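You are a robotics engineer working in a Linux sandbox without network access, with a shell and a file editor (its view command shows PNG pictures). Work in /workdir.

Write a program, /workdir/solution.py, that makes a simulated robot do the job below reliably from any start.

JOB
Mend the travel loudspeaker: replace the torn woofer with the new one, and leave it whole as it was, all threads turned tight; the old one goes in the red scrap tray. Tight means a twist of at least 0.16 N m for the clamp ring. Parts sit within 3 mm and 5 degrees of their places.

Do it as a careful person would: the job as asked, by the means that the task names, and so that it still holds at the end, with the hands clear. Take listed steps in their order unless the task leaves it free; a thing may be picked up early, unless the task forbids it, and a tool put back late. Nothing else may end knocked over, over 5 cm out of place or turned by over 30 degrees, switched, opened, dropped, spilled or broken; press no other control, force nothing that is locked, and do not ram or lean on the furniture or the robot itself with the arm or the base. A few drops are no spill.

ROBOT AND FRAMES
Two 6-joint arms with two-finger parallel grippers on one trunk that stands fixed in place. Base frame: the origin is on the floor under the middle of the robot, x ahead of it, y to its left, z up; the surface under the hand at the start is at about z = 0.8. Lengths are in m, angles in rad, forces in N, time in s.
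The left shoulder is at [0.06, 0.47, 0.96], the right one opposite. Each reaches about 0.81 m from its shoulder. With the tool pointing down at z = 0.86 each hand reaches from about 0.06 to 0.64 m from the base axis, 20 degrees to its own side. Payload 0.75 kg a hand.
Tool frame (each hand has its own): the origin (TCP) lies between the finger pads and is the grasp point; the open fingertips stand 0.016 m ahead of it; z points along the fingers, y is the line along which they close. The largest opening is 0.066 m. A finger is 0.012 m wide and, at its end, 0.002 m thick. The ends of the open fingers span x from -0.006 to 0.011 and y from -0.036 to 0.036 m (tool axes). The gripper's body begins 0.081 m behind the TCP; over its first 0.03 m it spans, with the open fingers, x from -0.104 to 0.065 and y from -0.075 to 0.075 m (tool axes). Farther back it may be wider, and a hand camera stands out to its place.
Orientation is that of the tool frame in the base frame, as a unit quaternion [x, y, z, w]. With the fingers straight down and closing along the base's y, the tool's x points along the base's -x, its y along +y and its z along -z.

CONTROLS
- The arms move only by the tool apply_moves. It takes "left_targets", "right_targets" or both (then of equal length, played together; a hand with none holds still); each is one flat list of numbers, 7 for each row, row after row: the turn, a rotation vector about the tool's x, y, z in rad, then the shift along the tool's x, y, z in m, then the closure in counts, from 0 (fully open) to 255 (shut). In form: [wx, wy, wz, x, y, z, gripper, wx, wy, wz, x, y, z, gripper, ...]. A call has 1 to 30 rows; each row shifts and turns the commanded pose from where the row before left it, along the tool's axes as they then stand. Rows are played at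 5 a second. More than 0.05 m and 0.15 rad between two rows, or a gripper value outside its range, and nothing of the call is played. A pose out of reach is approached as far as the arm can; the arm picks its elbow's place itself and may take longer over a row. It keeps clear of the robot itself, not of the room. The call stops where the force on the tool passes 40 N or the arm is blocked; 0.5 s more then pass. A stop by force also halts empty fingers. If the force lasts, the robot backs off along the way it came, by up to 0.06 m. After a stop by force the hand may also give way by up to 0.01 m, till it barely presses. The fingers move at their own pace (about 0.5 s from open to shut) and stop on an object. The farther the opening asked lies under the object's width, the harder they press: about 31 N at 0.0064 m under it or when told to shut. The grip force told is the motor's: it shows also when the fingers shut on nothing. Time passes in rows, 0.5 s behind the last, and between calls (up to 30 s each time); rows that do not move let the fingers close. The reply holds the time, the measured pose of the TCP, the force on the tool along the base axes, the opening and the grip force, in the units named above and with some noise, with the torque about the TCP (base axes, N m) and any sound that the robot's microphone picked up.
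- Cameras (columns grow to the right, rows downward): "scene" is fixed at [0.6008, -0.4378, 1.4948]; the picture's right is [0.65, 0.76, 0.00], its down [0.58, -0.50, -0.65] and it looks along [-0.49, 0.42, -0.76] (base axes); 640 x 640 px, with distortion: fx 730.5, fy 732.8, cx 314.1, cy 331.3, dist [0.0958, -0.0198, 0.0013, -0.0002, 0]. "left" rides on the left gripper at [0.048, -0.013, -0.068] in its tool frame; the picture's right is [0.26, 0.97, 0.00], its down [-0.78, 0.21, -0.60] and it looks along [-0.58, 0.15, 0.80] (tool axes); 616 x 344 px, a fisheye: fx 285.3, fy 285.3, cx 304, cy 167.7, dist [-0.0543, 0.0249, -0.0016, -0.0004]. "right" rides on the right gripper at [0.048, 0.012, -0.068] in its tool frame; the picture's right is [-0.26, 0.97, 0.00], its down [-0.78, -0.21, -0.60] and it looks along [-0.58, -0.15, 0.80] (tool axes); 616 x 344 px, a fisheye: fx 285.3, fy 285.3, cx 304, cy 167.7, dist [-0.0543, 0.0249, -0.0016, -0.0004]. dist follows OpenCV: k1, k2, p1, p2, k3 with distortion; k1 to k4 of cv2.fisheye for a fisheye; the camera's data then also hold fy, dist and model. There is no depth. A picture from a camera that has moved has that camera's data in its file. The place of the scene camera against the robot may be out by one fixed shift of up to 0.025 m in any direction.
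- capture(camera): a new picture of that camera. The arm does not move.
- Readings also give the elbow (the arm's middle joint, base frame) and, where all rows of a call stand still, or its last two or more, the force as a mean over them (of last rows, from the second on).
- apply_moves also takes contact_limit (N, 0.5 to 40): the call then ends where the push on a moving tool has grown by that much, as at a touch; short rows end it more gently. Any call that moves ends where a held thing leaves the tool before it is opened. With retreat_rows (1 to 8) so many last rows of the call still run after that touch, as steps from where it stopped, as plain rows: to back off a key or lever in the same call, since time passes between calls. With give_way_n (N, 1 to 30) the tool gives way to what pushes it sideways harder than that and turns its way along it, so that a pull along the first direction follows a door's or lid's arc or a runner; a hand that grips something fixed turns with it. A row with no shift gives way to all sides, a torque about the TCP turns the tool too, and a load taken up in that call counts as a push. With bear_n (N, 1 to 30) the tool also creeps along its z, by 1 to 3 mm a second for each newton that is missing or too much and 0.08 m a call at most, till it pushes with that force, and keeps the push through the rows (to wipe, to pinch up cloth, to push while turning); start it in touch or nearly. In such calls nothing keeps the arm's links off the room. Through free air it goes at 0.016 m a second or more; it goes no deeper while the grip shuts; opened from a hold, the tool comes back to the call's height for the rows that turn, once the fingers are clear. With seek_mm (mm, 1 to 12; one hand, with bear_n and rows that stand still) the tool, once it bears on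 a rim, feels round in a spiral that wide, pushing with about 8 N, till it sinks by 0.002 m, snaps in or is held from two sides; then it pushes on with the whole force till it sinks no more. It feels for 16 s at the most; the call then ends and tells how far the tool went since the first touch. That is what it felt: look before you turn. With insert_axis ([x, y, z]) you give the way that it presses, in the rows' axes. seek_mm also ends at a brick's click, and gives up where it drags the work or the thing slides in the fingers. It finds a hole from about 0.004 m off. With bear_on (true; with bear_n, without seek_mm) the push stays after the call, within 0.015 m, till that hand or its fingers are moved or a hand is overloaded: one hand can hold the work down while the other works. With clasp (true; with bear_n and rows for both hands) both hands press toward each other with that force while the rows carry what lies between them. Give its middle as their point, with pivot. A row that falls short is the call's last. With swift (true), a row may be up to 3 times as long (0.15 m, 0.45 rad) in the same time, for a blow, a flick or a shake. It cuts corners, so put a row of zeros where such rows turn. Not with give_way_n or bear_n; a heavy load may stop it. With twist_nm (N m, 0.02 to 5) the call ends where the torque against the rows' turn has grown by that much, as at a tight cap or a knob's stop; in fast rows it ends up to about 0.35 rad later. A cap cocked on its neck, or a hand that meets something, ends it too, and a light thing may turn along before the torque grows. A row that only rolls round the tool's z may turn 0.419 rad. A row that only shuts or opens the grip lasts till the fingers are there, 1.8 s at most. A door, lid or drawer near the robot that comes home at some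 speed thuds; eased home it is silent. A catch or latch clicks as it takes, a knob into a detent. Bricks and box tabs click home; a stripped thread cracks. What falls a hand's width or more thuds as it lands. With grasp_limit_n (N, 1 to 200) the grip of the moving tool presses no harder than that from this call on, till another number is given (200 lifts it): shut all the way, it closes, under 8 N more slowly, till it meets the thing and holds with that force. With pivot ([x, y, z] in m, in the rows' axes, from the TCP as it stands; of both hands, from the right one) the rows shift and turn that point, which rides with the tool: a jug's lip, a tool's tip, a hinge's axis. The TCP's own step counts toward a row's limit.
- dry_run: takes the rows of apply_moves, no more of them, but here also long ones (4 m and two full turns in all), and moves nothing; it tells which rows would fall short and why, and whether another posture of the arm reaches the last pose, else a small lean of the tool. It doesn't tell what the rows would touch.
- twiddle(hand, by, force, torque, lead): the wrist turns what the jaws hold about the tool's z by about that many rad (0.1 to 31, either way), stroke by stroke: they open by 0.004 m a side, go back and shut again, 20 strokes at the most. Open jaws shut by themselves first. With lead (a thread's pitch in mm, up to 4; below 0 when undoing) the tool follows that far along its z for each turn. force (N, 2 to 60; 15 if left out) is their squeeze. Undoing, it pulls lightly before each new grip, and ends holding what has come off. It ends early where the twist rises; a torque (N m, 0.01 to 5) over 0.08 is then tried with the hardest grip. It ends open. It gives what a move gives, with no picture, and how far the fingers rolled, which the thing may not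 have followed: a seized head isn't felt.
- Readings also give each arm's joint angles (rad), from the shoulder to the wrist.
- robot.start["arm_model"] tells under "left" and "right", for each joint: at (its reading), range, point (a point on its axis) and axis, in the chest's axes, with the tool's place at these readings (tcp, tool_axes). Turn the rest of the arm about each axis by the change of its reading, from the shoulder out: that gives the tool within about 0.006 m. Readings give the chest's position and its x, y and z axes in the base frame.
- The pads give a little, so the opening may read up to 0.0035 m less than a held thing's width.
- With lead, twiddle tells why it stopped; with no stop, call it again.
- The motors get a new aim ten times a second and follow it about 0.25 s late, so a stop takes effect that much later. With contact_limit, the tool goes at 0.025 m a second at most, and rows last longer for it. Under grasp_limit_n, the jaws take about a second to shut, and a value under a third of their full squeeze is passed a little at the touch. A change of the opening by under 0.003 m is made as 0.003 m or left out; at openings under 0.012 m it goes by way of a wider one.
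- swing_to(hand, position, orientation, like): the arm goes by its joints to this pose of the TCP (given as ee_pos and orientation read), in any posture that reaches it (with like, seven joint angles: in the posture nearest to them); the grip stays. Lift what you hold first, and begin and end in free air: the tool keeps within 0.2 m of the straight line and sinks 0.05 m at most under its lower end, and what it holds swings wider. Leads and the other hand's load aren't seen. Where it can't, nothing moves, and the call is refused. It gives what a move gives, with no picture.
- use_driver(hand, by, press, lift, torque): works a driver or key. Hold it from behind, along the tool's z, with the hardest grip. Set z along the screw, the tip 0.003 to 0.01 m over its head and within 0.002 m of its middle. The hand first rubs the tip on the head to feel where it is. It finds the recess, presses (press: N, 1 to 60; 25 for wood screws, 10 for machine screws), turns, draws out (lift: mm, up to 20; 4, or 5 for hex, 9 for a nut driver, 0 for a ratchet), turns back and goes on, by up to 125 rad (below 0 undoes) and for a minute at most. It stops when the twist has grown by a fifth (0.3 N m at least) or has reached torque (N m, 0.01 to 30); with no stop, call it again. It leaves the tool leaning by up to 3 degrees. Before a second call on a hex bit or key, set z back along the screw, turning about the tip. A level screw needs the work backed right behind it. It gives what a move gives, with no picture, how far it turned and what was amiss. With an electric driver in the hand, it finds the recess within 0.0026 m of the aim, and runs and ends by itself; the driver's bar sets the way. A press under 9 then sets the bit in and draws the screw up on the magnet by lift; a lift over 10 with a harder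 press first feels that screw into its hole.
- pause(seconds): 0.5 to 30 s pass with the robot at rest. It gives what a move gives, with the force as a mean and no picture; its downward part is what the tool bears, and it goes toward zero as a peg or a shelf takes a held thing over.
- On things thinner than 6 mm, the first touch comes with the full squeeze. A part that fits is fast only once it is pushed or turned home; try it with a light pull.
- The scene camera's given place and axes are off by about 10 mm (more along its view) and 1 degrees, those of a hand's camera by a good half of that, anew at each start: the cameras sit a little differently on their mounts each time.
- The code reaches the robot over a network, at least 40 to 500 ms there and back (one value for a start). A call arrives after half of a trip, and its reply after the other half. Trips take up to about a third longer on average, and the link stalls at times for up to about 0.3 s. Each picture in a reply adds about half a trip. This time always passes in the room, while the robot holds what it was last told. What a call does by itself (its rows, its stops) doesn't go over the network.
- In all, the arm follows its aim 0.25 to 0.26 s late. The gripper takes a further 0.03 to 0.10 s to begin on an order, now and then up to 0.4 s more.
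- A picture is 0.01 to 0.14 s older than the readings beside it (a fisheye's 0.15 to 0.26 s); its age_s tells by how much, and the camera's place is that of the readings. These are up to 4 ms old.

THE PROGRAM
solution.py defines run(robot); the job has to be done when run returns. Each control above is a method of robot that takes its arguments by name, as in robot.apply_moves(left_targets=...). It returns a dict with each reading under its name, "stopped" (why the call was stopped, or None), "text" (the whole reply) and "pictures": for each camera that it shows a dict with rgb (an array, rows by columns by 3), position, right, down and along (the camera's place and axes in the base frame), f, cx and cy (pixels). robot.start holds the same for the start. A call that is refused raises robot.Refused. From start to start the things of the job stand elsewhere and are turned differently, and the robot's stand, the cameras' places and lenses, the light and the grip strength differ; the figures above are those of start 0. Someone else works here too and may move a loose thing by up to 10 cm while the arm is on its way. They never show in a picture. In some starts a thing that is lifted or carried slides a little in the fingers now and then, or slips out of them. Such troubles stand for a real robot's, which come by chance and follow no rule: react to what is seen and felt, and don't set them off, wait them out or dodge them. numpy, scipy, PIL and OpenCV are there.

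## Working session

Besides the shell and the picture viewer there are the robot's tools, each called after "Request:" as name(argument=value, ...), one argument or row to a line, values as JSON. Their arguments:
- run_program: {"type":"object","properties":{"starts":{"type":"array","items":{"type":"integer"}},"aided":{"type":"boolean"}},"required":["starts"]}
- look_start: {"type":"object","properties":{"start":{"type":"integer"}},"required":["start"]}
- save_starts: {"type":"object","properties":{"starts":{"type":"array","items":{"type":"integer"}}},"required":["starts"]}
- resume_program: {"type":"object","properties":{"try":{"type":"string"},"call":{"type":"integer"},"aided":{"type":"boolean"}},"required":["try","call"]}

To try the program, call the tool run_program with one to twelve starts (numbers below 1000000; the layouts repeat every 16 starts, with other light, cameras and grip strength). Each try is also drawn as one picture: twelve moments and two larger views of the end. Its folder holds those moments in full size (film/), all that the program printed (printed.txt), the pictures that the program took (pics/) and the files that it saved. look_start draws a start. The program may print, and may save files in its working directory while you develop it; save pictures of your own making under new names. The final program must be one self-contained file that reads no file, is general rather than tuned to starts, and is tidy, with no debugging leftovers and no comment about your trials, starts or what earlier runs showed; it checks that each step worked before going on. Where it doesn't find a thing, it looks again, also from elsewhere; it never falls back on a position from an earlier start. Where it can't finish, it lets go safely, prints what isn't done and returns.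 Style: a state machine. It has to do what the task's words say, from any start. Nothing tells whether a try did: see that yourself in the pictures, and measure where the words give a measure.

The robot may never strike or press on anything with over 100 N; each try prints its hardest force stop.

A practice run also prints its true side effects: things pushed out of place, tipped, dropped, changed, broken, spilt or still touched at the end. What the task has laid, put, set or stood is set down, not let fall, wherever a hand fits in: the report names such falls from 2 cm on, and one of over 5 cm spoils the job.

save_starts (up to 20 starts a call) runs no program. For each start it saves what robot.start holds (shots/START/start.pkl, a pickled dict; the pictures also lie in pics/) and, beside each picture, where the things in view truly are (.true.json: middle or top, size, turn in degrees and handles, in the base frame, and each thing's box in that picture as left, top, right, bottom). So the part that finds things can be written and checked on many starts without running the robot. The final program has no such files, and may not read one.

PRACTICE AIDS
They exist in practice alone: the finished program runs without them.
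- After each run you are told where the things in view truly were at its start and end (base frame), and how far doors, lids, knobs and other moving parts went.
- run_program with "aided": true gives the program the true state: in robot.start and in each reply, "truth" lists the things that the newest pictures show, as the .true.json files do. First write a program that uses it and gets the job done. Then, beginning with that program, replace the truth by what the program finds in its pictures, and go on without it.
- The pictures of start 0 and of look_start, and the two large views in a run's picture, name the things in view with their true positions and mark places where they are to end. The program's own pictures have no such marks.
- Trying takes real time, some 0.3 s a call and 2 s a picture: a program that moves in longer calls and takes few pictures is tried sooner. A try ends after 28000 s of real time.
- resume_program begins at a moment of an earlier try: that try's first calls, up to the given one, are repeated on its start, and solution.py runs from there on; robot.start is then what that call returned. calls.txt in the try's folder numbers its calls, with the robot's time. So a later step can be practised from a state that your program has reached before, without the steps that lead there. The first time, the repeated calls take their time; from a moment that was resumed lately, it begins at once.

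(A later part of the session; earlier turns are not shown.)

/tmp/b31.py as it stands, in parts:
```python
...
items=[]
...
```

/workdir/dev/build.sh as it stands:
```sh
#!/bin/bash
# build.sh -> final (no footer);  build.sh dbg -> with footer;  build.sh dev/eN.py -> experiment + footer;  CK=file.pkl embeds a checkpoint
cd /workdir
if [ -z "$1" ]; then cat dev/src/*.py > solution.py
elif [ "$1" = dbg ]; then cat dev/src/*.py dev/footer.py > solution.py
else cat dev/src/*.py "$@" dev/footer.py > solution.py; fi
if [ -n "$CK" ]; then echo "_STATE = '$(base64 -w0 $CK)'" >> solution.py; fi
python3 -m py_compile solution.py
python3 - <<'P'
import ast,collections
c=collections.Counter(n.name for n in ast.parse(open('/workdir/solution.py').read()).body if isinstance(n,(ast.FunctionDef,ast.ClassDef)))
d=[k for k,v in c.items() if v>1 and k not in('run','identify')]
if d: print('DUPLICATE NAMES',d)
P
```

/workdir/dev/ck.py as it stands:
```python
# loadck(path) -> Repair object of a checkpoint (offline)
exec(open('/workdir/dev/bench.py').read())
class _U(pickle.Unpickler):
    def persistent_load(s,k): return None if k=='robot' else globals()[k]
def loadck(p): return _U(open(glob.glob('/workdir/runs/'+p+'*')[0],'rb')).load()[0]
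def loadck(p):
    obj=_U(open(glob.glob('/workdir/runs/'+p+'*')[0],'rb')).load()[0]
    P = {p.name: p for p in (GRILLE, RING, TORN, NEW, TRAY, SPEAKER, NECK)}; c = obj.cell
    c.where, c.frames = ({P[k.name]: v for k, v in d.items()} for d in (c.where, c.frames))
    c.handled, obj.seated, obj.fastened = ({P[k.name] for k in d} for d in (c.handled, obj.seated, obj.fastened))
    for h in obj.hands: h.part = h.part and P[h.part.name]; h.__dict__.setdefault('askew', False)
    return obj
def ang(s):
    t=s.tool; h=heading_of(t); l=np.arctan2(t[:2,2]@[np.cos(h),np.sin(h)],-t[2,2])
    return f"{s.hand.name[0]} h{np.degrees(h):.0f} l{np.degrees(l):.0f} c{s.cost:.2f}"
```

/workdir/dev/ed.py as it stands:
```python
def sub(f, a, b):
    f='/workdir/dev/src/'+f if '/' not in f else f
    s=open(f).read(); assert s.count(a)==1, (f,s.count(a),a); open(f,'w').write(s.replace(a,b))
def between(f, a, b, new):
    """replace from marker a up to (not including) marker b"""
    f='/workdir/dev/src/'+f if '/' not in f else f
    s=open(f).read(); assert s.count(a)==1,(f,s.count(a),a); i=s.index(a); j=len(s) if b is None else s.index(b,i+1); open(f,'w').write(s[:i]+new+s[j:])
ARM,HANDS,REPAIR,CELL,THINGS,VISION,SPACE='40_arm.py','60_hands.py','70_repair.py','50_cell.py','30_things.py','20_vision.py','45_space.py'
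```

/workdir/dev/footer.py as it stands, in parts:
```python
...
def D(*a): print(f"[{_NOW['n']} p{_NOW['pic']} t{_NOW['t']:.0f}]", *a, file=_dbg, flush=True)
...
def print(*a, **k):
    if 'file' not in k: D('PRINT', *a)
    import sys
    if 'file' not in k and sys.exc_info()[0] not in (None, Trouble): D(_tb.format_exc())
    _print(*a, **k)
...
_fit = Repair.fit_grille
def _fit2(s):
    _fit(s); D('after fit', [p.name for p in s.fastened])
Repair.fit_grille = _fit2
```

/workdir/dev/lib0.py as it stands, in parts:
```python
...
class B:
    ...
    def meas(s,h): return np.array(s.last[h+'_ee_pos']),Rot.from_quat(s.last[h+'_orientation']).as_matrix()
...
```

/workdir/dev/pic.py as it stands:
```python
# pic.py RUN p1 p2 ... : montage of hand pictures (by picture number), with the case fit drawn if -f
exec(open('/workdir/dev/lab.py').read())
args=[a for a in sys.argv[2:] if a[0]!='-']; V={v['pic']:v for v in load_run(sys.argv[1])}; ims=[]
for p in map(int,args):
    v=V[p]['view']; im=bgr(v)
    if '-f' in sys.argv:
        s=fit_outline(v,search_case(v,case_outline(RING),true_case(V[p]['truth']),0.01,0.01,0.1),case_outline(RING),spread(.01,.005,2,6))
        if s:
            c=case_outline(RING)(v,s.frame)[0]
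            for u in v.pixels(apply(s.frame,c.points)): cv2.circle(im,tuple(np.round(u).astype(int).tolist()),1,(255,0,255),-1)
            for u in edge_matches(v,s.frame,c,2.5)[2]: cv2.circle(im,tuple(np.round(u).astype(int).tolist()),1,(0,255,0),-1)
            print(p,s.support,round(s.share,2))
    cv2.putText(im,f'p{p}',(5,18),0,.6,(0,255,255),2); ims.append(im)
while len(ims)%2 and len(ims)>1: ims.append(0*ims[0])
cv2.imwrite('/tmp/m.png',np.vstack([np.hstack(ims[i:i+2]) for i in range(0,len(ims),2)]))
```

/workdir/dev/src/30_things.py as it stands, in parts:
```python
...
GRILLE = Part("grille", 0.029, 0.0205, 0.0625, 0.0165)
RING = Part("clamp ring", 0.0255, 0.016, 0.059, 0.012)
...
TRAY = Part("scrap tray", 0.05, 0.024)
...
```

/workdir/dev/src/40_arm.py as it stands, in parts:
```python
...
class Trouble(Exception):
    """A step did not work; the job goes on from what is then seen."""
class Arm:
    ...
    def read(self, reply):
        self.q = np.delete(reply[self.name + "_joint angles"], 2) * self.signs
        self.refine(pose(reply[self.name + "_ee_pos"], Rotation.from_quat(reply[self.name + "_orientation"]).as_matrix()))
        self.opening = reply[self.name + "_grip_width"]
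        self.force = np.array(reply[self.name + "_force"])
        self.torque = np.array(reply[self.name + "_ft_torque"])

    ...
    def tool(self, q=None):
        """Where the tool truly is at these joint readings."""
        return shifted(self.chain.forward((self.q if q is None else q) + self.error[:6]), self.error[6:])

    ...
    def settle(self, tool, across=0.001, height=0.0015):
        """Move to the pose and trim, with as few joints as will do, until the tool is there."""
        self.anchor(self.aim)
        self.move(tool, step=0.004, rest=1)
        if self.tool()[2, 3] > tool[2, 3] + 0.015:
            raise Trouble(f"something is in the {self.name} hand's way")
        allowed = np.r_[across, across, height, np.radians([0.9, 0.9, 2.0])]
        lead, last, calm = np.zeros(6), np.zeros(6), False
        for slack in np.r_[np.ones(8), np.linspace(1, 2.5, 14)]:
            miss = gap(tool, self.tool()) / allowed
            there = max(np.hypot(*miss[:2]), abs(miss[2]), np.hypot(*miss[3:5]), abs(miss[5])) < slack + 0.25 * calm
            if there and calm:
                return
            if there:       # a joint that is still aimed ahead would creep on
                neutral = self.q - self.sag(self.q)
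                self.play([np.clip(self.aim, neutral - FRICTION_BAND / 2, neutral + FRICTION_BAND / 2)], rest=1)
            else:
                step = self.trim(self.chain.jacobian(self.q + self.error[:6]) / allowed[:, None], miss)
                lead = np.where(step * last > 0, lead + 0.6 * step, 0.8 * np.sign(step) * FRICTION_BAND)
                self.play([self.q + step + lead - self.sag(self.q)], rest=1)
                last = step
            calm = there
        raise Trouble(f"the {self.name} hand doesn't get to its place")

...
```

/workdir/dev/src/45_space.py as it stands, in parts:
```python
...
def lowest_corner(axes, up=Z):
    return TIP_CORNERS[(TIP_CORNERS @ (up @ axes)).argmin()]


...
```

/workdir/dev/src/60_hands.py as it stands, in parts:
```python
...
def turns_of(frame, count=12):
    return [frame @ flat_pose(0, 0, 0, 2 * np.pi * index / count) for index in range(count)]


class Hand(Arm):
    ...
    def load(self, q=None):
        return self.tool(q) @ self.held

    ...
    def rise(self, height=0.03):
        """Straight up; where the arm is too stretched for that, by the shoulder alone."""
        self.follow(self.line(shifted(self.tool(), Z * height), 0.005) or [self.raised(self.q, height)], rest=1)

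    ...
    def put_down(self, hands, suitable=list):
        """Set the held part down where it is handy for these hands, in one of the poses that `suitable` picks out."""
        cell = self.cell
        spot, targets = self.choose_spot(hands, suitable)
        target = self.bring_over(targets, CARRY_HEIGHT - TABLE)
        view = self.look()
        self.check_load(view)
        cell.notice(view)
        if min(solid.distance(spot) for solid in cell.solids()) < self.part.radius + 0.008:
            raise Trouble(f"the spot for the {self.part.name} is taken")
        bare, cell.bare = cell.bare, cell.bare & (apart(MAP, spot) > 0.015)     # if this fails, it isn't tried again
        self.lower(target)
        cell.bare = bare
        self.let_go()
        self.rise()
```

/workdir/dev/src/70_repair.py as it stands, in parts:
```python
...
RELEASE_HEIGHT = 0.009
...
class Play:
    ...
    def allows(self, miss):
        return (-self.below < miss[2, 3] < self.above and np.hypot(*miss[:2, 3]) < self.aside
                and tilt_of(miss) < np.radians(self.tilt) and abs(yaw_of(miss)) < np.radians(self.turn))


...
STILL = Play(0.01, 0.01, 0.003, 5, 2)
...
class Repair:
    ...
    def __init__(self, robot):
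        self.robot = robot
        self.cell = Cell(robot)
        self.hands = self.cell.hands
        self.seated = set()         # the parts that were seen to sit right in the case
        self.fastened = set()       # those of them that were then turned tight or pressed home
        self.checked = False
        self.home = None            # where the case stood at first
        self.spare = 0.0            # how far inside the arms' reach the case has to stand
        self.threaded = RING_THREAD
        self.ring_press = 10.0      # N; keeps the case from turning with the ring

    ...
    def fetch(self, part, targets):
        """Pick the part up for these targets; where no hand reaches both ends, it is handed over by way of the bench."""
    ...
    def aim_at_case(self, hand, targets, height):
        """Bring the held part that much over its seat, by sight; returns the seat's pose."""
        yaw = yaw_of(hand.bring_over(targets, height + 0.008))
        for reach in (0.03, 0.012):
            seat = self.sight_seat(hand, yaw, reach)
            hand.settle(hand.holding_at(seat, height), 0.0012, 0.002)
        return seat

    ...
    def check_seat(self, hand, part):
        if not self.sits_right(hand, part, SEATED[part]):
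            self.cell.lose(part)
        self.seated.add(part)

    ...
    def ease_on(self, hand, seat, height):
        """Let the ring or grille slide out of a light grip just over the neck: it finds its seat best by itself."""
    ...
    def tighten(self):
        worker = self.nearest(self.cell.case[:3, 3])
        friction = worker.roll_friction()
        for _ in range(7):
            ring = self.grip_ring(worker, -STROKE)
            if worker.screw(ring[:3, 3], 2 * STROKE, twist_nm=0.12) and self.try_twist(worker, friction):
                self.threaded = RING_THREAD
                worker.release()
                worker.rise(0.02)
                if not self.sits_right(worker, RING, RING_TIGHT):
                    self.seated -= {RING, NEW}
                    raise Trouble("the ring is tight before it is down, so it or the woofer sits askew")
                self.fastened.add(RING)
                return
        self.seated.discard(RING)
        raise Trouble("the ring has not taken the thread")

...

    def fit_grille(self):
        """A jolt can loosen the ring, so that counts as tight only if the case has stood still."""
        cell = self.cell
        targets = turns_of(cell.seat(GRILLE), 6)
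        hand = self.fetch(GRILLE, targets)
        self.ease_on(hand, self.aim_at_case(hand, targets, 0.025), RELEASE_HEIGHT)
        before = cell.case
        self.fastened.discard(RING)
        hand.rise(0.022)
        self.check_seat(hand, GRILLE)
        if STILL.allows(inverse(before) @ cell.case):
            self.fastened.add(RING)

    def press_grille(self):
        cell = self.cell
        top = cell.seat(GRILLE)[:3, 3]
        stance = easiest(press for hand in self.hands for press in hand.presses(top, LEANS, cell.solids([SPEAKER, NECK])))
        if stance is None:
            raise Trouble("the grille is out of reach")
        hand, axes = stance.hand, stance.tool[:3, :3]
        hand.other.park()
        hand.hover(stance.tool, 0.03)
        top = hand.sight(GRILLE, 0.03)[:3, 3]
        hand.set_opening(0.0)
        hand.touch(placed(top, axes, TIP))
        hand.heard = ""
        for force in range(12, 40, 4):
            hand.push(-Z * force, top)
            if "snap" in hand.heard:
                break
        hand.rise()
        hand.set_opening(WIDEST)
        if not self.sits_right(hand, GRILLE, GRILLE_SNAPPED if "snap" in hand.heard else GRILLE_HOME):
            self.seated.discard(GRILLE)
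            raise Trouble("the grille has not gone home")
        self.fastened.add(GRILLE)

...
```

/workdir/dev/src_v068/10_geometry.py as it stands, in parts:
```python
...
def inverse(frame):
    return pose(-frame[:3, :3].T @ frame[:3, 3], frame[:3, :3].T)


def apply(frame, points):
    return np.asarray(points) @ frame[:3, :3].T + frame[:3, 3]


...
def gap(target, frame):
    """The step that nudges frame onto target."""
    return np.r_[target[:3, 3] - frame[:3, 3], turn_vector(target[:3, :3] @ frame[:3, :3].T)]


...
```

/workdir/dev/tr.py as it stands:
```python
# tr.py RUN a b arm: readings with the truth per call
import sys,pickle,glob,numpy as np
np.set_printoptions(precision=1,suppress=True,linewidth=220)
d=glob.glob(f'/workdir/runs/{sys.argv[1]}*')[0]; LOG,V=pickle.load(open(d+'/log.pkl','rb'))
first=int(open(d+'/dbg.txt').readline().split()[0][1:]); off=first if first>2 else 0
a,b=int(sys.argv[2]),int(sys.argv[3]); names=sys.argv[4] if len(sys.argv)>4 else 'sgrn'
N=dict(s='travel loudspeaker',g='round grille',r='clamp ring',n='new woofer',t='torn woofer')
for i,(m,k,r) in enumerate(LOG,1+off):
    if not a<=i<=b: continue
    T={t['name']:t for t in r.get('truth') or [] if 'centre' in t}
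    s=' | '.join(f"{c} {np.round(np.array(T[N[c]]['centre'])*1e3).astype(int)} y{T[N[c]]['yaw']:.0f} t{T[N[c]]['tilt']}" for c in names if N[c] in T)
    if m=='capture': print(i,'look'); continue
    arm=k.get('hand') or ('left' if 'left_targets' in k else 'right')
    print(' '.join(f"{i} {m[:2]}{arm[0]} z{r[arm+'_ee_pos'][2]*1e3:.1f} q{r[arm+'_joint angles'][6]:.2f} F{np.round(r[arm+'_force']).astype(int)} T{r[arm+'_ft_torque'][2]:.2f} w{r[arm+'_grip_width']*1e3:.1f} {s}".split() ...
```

```bash
cd /workdir; python3 - <<'E'
exec(open('/workdir/dev/ed.py').read())
between(REPAIR,'    def fit_grille(self):','    def press_grille','''    def fit_grille(self):
        targets = turns_of(self.cell.seat(GRILLE), 6)
        hand = self.fetch(GRILLE, targets)
        seat = self.aim_at_case(hand, targets, 0.025)
        self.stood = self.cell.case
        self.ease_on(hand, seat, RELEASE_HEIGHT)
        hand.rise(0.022)
        self.check_seat(hand, GRILLE)

''')
sub(REPAIR,'''        cell = self.cell
        top = cell.seat(GRILLE)[:3, 3]
''','''        cell = self.cell
        if not STILL.allows(inverse(self.stood) @ cell.case):
            self.fastened.discard(RING)
            raise Trouble("the case has been jolted, which can loosen the ring")
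        top = cell.seat(GRILLE)[:3, 3]
''')
sub(REPAIR,'''                self.fastened.add(RING)
                return
''','''                self.fastened.add(RING)
                self.stood = self.cell.case
                return
''')
sub(REPAIR,'''        self.spare = 0.0 ''','''        self.stood = None           # where it stood while the ring was last known to be tight
        self.spare = 0.0 ''')
E
cat > /tmp/t.py <<'E'
import pickle,numpy as np,glob,os,collections
W=pickle.load(open('/tmp/woff.pkl','rb')); print(list(W))
def T(r): return {t['name']:t for t in r.get('truth') or [] if 'centre' in t}
w=lambda a:(a+180)%360-180
c=lambda t,n:np.array(t[n]['centre'])*1e3
R,S,n='clamp ring','travel loudspeaker','new woofer'
rows=[]
for run,A in W.items():
    if not len(A): continue
    LOG=pickle.load(open(f'/workdir/runs/{run}/log.pkl','rb'))[0]; last=None; meas={int(a[0]):a for a in A}
    for i in range(1,len(LOG)):
        m,k,r=LOG[i]
        if i+1 in meas: last=meas[i+1]
        t0,t1=T(LOG[i-1][2]),T(r)
        if not all(x in t0 and x in t1 for x in (R,S,n)): continue
        if np.linalg.norm((c(t0,n)-c(t0,R))[:2])>4 or not 850<c(t0,R)[2]<857: last=None if np.linalg.norm(c(t0,n)-c(t0,S))>45 else last; continue
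        if m=='capture' or last is None: continue
        arm=k.get('hand') or ('left' if 'left_targets' in k else 'right')
        if np.linalg.norm(np.array(r[arm+'_ee_pos'])*1e3-c(t0,R))>30: continue
        if 'round grille' in t0 and np.linalg.norm((c(t0,'round grille')-c(t0,R))[:2])<20: continue
        if min(r[arm+'_grip_width'],LOG[i-1][2].get(arm+'_grip_width',1))>0.052: continue
        spin=w(t1[n]['yaw']-t0[n]['yaw']-t1[S]['yaw']+t0[S]['yaw']); kick=abs(spin)>=3 and c(t1,R)[2]>851.5
        if c(t0,R)[2]>851.5: rows.append((np.hypot(last[2],last[3]),kick,c(t0,R)[2],w(t0[n]['yaw']-t0[S]['yaw'])))
        if kick: print(run,i+1,'off',last[2:4].round(2),'z',c(t0,R)[2],'spin',spin,'yaw',w(t0[n]['yaw']-t0[S]['yaw'])); last=None
rows=np.array(rows)
for a,b in ((0,.25),(.25,.4),(.4,.55),(.55,.7),(.7,2)):
    s=rows[(rows[:,0]>=a)&(rows[:,0]<b)]; print(a,b,int(s[:,1].sum()),len(s))
for z in range(852,857): s=rows[rows[:,2].round()==z]; print(z,int(s[:,1].sum()),len(s))
E
python3 /tmp/t.py
```

```text
['067_start0', '067_start13', '067_start14', '067_start15', '067_start17', '067_start19', '068_start18', '068_start20', '068_start21', '068_start22', '068_start23', '068_start24', '068_start25', '068_start26', '068_start27', '068_start28', '076_start1', '076_start12', '076_start2', '076_start3', '076_start5', '076_start6', '077_start18', '077_start22', '077_start25', '077_start29', '080_start25', '080_start30', '080_start31', '080_start32', '080_start33', '080_start35', '080_start36', '080_start39']
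067_start19 279 off [ 0.57 -0.19] z 853.0 spin -47.0 yaw 62.0
068_start25 312 off [0.13 0.69] z 856.0 spin -9.0 yaw 153.0
076_start1 586 off [0.61 0.64] z 856.0 spin -4.0 yaw -156.0
076_start12 515 off [ 0.01 -0.11] z 856.0 spin 6.0 yaw -170.0
076_start2 321 off [-0.21  0.7 ] z 856.0 spin -67.0 yaw 134.0
076_start2 921 off [-0.63  0.18] z 856.0 spin 22.0 yaw 71.0
080_start33 290 off [-0.61  0.11] z 852.0 spin -15.0 yaw -159.0
0 0.25 1 112
0.25 0.4 0 153
0.4 0.55 0 226
0.55 0.7 3 309
0.7 2 3 90
852 1 203
853 1 207
854 0 177
855 0 30
856 5 302
```

```bash
cd /workdir; python3 dev/calls.py 080_start31 64 108 left | cut -c1-200 | grep -v "look l $" | head -42; grep -E "^\[(7[0-9]|8[0-9]) " runs/080_start31/dbg.txt | cut -c1-200; grep -c . runs/080_start31/printed.txt; ls runs/080_start31/pics | wc -l
```

```text
64 apply l n0 t135 p[ 359.3 -167.3 887.1] q5 2.67 F[ 0 -2 -3] Tz0.02 w56.8
65 apply l n0 t139 p[ 359.8 -167.2 890.7] q5 2.69 F[-1 1 -2] Tz0.01 w56.8
66 apply l n0 t140 p[ 359.9 -167.5 891.7] q5 2.69 F[ 0 1 -3] Tz0.03 w56.8 {'grasp_limit_n': 200}
67 look l louds [ 347 -212 824] y-104 t0 | grill [ 355 -182 889] y-104 t0 | ring [ 355 -182 851] y-104 t0 | torn [ 355 -183 843] y-104 t0 | new [ 253 -205 812] y77 t0
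68 apply l n16 t144 p[274.9 -51.7 853.1] q5 1.29 F[ 1 -2 1] Tz0.07 w56.8
69 look l grill [265 -62 842] y-150 t1
70 swing l n0 t146 p[274.7 -51.4 852.8] q5 1.29 F[ 1 -1 0] Tz0.06 w56.8
71 apply l n9 t148 p[277.5 -53.9 838. ] q5 1.25 F[-1 7 14] Tz0.20 w56.8
72 apply l n2 t149 p[277.4 -54.4 838.4] q5 1.24 F[-2 4 11] Tz0.19 w56.8
73 apply l n2 t150 p[278. -55.5 838.2] q5 1.25 F[-4 7 18] Tz0.59 w56.8
74 apply l n2 t151 p[278.2 -56. 838.3] q5 1.24 F[-1 4 20] Tz0.29 w56.8
75 apply l n2 t152 p[277.6 -56.2 837.6] q5 1.24 F[-2 5 24] Tz0.50 w56.8
76 apply l n2 t153 p[277.2 -56.1 837.8] q5 1.23 F[-4 4 29] Tz0.53 w56.8
77 apply l n2 t154 p[277.5 -56.2 838. ] q5 1.23 F[ 0 -2 34] Tz-0.11 w56.8
78 apply l n2 t156 p[277.3 -56.7 839.3] q5 1.23 F[0 0 6] Tz0.04 w56.8 stopped in row 2 (left hand): the force on the tool passed i
79 swing l n0 t157 p[277.1 -55.9 838.4] q5 1.24 F[-1 0 2] Tz0.02 w56.8
80 apply l n2 t158 p[277.1 -56.3 838.9] q5 1.23 F[ 0 -1 -1] Tz-0.08 w56.8 {'grasp_limit_n': 200}
81 apply l n9 t160 p[276.5 -55.3 866. ] q5 1.29 F[ 0 0 -2] Tz0.09 w56.8
82 swing l n0 t161 p[276.6 -55.5 866.5] q5 1.30 F[ 1 0 -2] Tz0.05 w56.8
83 apply l n0 t162 p[276.9 -55.5 866.9] q5 1.30 F[-1 0 -3] Tz0.12 w56.8 {'grasp_limit_n': 200}
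84 apply l n10 t164 p[ 287. -129.3 850.1] q5 1.95 F[-2 4 1] Tz-0.04 w56.8
85 look l grill [ 280 -142 845] y-120 t0
86 swing l n0 t165 p[ 287. -129.5 850.3] q5 1.95 F[-1 2 0] Tz-0.04 w56.8
87 apply l n10 t168 p[ 291.3 -135.3 839.4] q5 1.77 F[ 0 0 17] Tz-0.02 w56.8
88 swing l n0 t169 p[ 291.4 -135. 839.3] q5 1.78 F[0 0 2] Tz0.05 w56.8
89 apply l n2 t170 p[ 291.4 -134.8 839.3] q5 1.79 F[-2 2 0] Tz0.06 w56.8 {'grasp_limit_n': 200}
90 swing l n0 t171 p[ 291.4 -134.9 839.5] q5 1.79 F[-1 1 -1] Tz0.04 w56.8
91 apply l n0 t172 p[ 291.5 -135. 839.7] q5 1.79 F[-2 1 0] Tz0.06 w56.8 {'grasp_limit_n': 200}
92 apply l n12 t175 p[360.9 -87.1 855.7] q5 1.50 F[-5 5 0] Tz0.03 w56.8
93 look l grill [351 -99 845] y-150 t2
94 swing l n0 t176 p[361.2 -87.1 855.8] q5 1.50 F[-3 4 1] Tz0.09 w56.8
95 apply l n10 t179 p[363. -90.5 830. ] q5 1.41 F[0 0 3] Tz-0.07 w56.8
96 apply l n2 t180 p[363. -90.9 829.8] q5 1.41 F[ 0 -1 2] Tz-0.01 w56.8
97 apply l n2 t181 p[363.2 -90.6 829.8] q5 1.41 F[ 6 -5 5] Tz-0.14 w56.8
98 apply l n2 t182 p[361.3 -89.2 829.7] q5 1.40 F[ 6 -6 6] Tz-0.08 w56.8
99 apply l n2 t183 p[361.6 -88.8 829.4] q5 1.40 F[ 5 -5 6] Tz-0.10 w56.8
100 apply l n2 t184 p[362.5 -88.3 829.7] q5 1.40 F[-5 5 2] Tz0.11 w56.8
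101 apply l n2 t185 p[363.3 -90.4 829.5] q5 1.39 F[ 4 -3 3] Tz-0.10 w56.8
102 apply l n2 t186 p[363.4 -89.7 828.8] q5 1.41 F[ 4 -6 4] Tz0.02 w56.8
103 apply l n2 t187 p[362.6 -89.1 828.7] q5 1.41 F[-1 2 1] Tz0.05 w56.8
104 apply l n7 t189 p[363.7 -92.7 828.8] q5 1.40 F[-4 6 11] Tz-0.10 w56.8
105 apply l n2 t190 p[363.9 -92.6 828.8] q5 1.39 F[ 6 -6 6] Tz-0.09 w56.8
[78 p16 t156]   >> apply_moves ['stopped in row 2 (left hand): the force on the tool passed its limit at 41 N (the readings are from after the stop); the commanded pose is now the measured one']
[78 p16 t156] settle left 9 [ 2.7 -4.1 12.2 -1.2 -0.5  0. ]
[78 p16 t156] PRINT pull the grille off: the left arm was stopped in row 2 (left hand): the force on the tool passed its limit at 41 N (the readings are from after the stop)
[83 p16 t162] ===== PUT_DOWN loudspeaker [ 347 -212  824] y-104 t0 | grille [267 -66 856] y-151 t2 | ring [ 355 -182  851] y-104 t0 | torn [ 355 -183  843] y-104 t0 | new [ 253 -205  812] y77 t0
[87 p17 t168] settle left 2 [ 4.  -5.3 16.9 -1.3 -0.3  0.6]
[87 p17 t168] PRINT set down what a hand holds: something is in the left hand's way
5
166
```

```bash
cd /workdir; cat runs/080_start31/printed.txt; python3 dev/tr.py 080_start31 68 108 g | grep -v look | awk 'NR%3==1' | cut -c1-120;  python3 dev/pic.py 080_start31 15 16 17 18
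```

```text
pull the grille off: the left arm was stopped in row 2 (left hand): the force on the tool passed its limit at 41 N (the readings are from after the stop)
set down what a hand holds: something is in the left hand's way
put the torn woofer in the scrap tray: the scrap tray is not where it was
set the clamp ring on its thread: the clamp ring stands elsewhere than planned for
The loudspeaker is mended.
68 apl z853.1 q1.29 F[ 1 -2 1] T0.07 w56.8 g [265 -62 842] y-150 t1
72 apl z838.4 q1.24 F[-2 4 11] T0.19 w56.8 g [267 -64 828] y-150 t1
75 apl z837.6 q1.24 F[-2 5 24] T0.50 w56.8 g [267 -66 827] y-150 t2
78 apl z839.3 q1.23 F[0 0 6] T0.04 w56.8 g [267 -67 828] y-150 t2
81 apl z866.0 q1.29 F[ 0 0 -2] T0.09 w56.8 g [267 -66 855] y-151 t2
84 apl z850.1 q1.95 F[-2 4 1] T-0.04 w56.8 g [ 280 -142 844] y-120 t0
88 swl z839.3 q1.78 F[0 0 2] T0.05 w56.8 g [ 284 -148 833] y-119 t3
91 apr z1045.9 q1.01 F[-1 0 -1] T-0.01 w66.0 g [ 284 -148 834] y-119 t3
95 apl z830.0 q1.41 F[0 0 3] T-0.07 w56.8 g [ 353 -102 819] y-150 t4
98 apl z829.7 q1.40 F[ 6 -6 6] T-0.08 w56.8 g [ 352 -101 819] y-150 t4
101 apl z829.5 q1.39 F[ 4 -3 3] T-0.10 w56.8 g [ 353 -102 819] y-149 t4
104 apl z828.8 q1.40 F[-4 6 11] T-0.10 w56.8 g [ 354 -104 818] y-149 t4
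107 apl z828.9 q1.40 F[ 2 -2 4] T0.03 w65.2 g [ 354 -103 810] y-148 t0
```

View /tmp/m.png

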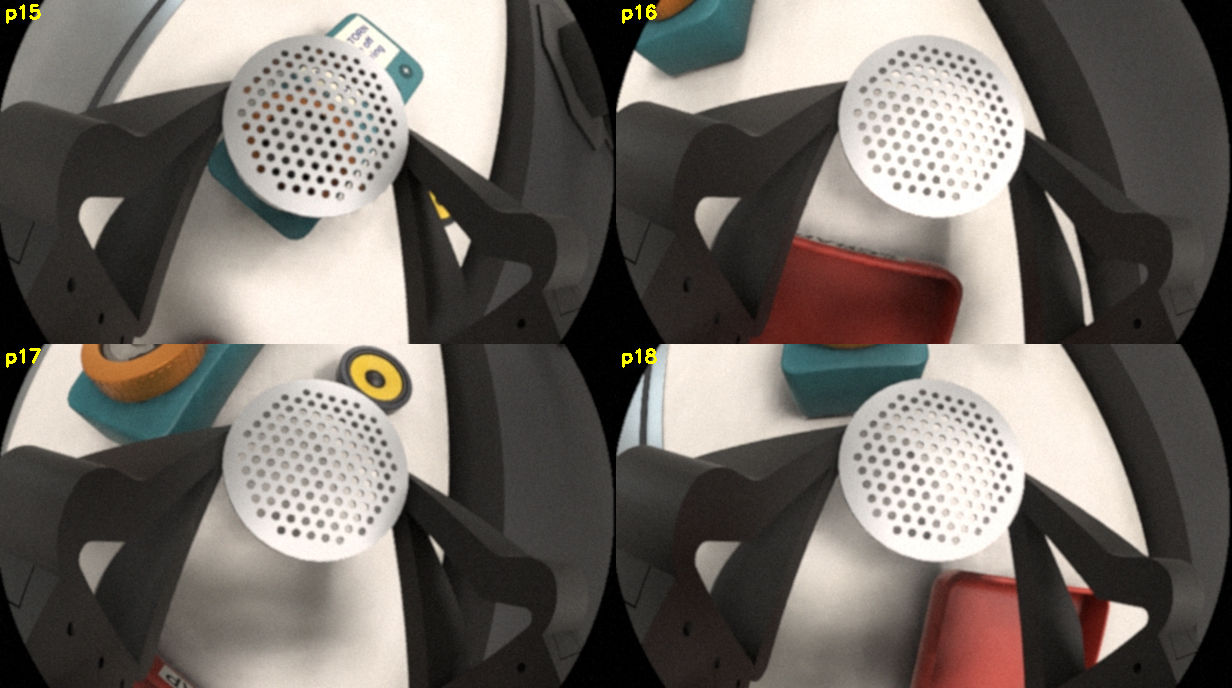

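```bash
cd /workdir; cat > /tmp/t.py <<'E'
exec(open('/workdir/dev/ck.py').read())
def at(run,ck,calls,arm):
    r=loadck(run+'/ck_'+ck); h=[x for x in r.hands if x.name==arm][0]
    LOG=pickle.load(open(f'/workdir/runs/{run}/log.pkl','rb'))[0]
    first=int(open(f'/workdir/runs/{run}/dbg.txt').readline().split()[0][1:]); off=first if first>2 else 0
    for c in calls:
        rep=LOG[c-1-off][2]; h.read(rep); t=h.tool(); T={x['name']:x for x in rep.get('truth') or []}
        corner=apply(t,np.array([-0.104,0,-0.081])); ball=apply(t,np.array([-0.075,0,-0.12]))-Z*0.038; tip=apply(t,lowest_corner(t[:3,:3]))
        print(run,c,'F',h.force.round(0),'T',h.torque,'lean',round(np.degrees(np.arcsin(t[2,0]))),'tip',(tip*1e3).round(),'corner',(corner*1e3).round(),'ball',(ball*1e3).round(),'tray',T.get('scrap tray',{}).get('centre'),T.get('scrap tray',{}).get('yaw'))
    return r
r=at('080_start31','0083',(71,74,77,87,95,97,104),'left'); print(r.cell.frames[TRAY][:3,3])
at('083_start11','0140',(149,150,151,152),'left')
for run,ck,a in (('083_start10','0080',80),('083_start10','0205',205),('083_start10','0297',297),('083_start11','0167',167),('083_start11','0261',261),('084_start6','0276',276),('084_start6','0401',401),('085_start32','0207',207)):
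    LOG=pickle.load(open(f'/workdir/runs/{run}/log.pkl','rb'))[0]
    first=int(open(f'/workdir/runs/{run}/dbg.txt').readline().split()[0][1:]); off=first if first>2 else 0
    c=next(i for i in range(a,a+30) if LOG[i-1-off][1].get('grasp_limit_n')==4); k=LOG[c-1-off][1]
    at(run,ck,(c-1,),'left' if 'left_targets' in k else 'right')
E
python3 /tmp/t.py | cut -c1-230
```

```text
080_start31 71 F [-1.  7. 14.] T [ 1.78 -0.84  0.2 ] lean 45 tip [266. -64. 820.] corner [338.  58. 815.] ball [341.  64. 825.] tray [0.335, 0.009, 0.812] -33.0
080_start31 74 F [-1.  4. 20.] T [ 2.58 -1.2   0.29] lean 46 tip [266. -66. 820.] corner [338.  56. 815.] ball [342.  63. 825.] tray [0.336, 0.007, 0.812] -33.0
080_start31 77 F [ 0. -2. 34.] T [ 4.3  -2.21 -0.11] lean 46 tip [266. -66. 820.] corner [339.  55. 814.] ball [342.  62. 824.] tray [0.336, 0.006, 0.812] -33.0
080_start31 87 F [-0.  0. 17.] T [ 2.5   0.18 -0.02] lean 48 tip [ 284. -148.  826.] corner [285.  -7. 815.] ball [285.   2. 824.] tray [0.337, 0.004, 0.812] -33.0
080_start31 95 F [ 0. -0.  3.] T [ 0.06  0.05 -0.07] lean 47 tip [ 352. -105.  812.] corner [425.  17. 804.] ball [427.  25. 814.] tray [0.337, 0.004, 0.812] -32.0
080_start31 97 F [ 6. -5.  5.] T [ 0.33  0.23 -0.14] lean 47 tip [ 352. -105.  812.] corner [423.  17. 803.] ball [426.  26. 812.] tray [0.337, 0.004, 0.812] -32.0
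080_start31 104 F [-4.  6. 11.] T [ 0.53  0.29 -0.1 ] lean 48 tip [ 353. -107.  811.] corner [423.  15. 800.] ball [426.  24. 810.] tray [0.337, 0.007, 0.812] -33.0
[0.35 0.07 0.82]
083_start11 149 F [ 0. -0.  1.] T [0.01 0.02 0.03] lean 45 tip [462. 262. 807.] corner [498. 126. 804.] ball [500. 119. 814.] tray [0.34, 0.24, 0.812] -87.0
083_start11 150 F [-4.  3.  8.] T [0.02 0.25 0.02] lean 45 tip [463. 262. 802.] corner [499. 125. 799.] ball [501. 118. 809.] tray [0.34, 0.24, 0.812] -87.0
083_start11 151 F [-9.  5. 12.] T [ 0.04  0.3  -0.16] lean 45 tip [461. 261. 802.] corner [496. 124. 798.] ball [498. 117. 808.] tray [0.34, 0.24, 0.812] -87.0
083_start11 152 F [-7.  4.  8.] T [ 0.03  0.24 -0.02] lean 45 tip [461. 260. 802.] corner [497. 123. 798.] ball [499. 117. 808.] tray [0.34, 0.24, 0.812] -87.0
083_start10 92 F [-6. -3. 14.] T [0.15 0.02 0.06] lean 45 tip [ 401. -362.  801.] corner [ 501. -462.  797.] ball [ 506. -467.  807.] tray [0.427, -0.083, 0.812] 130.0
083_start10 215 F [-0. -2. 11.] T [0.01 0.17 0.01] lean 45 tip [ 373. -250.  801.] corner [ 496. -178.  797.] ball [ 502. -175.  807.] tray [0.427, -0.083, 0.812] 130.0
083_start10 306 F [-0.  2.  5.] T [-0.04  0.03 -0.02] lean 45 tip [385.  48. 801.] corner [486. 148. 797.] ball [491. 153. 807.] tray [0.427, -0.083, 0.812] 130.0
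083_start11 177 F [-3.  2.  8.] T [ 0.13  0.15 -0.05] lean 45 tip [485. 264. 801.] corner [555. 387. 797.] ball [558. 393. 808.] tray [0.34, 0.24, 0.812] -87.0
083_start11 270 F [-3.  2.  3.] T [-0.01  0.03 -0.08] lean -45 tip [418. 179. 801.] corner [406. 180. 949.] ball [454. 179. 918.] tray [0.34, 0.24, 0.812] -87.0
084_start6 285 F [-6. -6. 14.] T [-0.36  0.25 -0.16] lean -45 tip [ 306. -202.  800.] corner [ 317. -205.  949.] ball [ 270. -193.  918.] tray [0.326, 0.034, 0.812] 96.0
084_start6 412 F [ 0.  3. 10.] T [-0.09  0.26 -0.08] lean -45 tip [ 249. -123.  800.] corner [ 249. -134.  948.] ball [249. -86. 917.] tray [0.326, 0.034, 0.812] 96.0
085_start32 217 F [-1. -4.  8.] T [-0.04 -0.09  0.08] lean -45 tip [ 216. -102.  800.] corner [ 204. -102.  948.] ball [ 252. -102.  917.] tray [0.319, 0.006, 0.812] -20.0
```

```bash
cd /workdir; python3 - <<'E'
exec(open('/workdir/dev/ed.py').read())
sub(ARM,'''        if self.tool()[2, 3] > tool[2, 3] + 0.015:
            raise Trouble(f"something is in the {self.name} hand's way")
''','')
sub(ARM,'''            miss = gap(tool, self.tool()) / allowed
''','''            if self.tool()[2, 3] > tool[2, 3] + (0.005 if self.force[2] > 18 else 0.015):
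                raise Trouble(f"something is in the {self.name} hand's way")
            miss = gap(tool, self.tool()) / allowed
''')
sub('/workdir/dev/footer.py','''def _fit2(s):
    _fit(s); D('after fit', [p.name for p in s.fastened])''','''def _fit2(s):
    _fit(s); D('after fit', gap(s.cell.case, s.stood) * _U)''')
E
dev/build.sh dbg; cp -r dev/src dev/src_v086; df -h /workdir | tail -1; du -sh runs
```

```text
/dev/vda        252G  4.1G   78G   5% /
2.4G	runs
```

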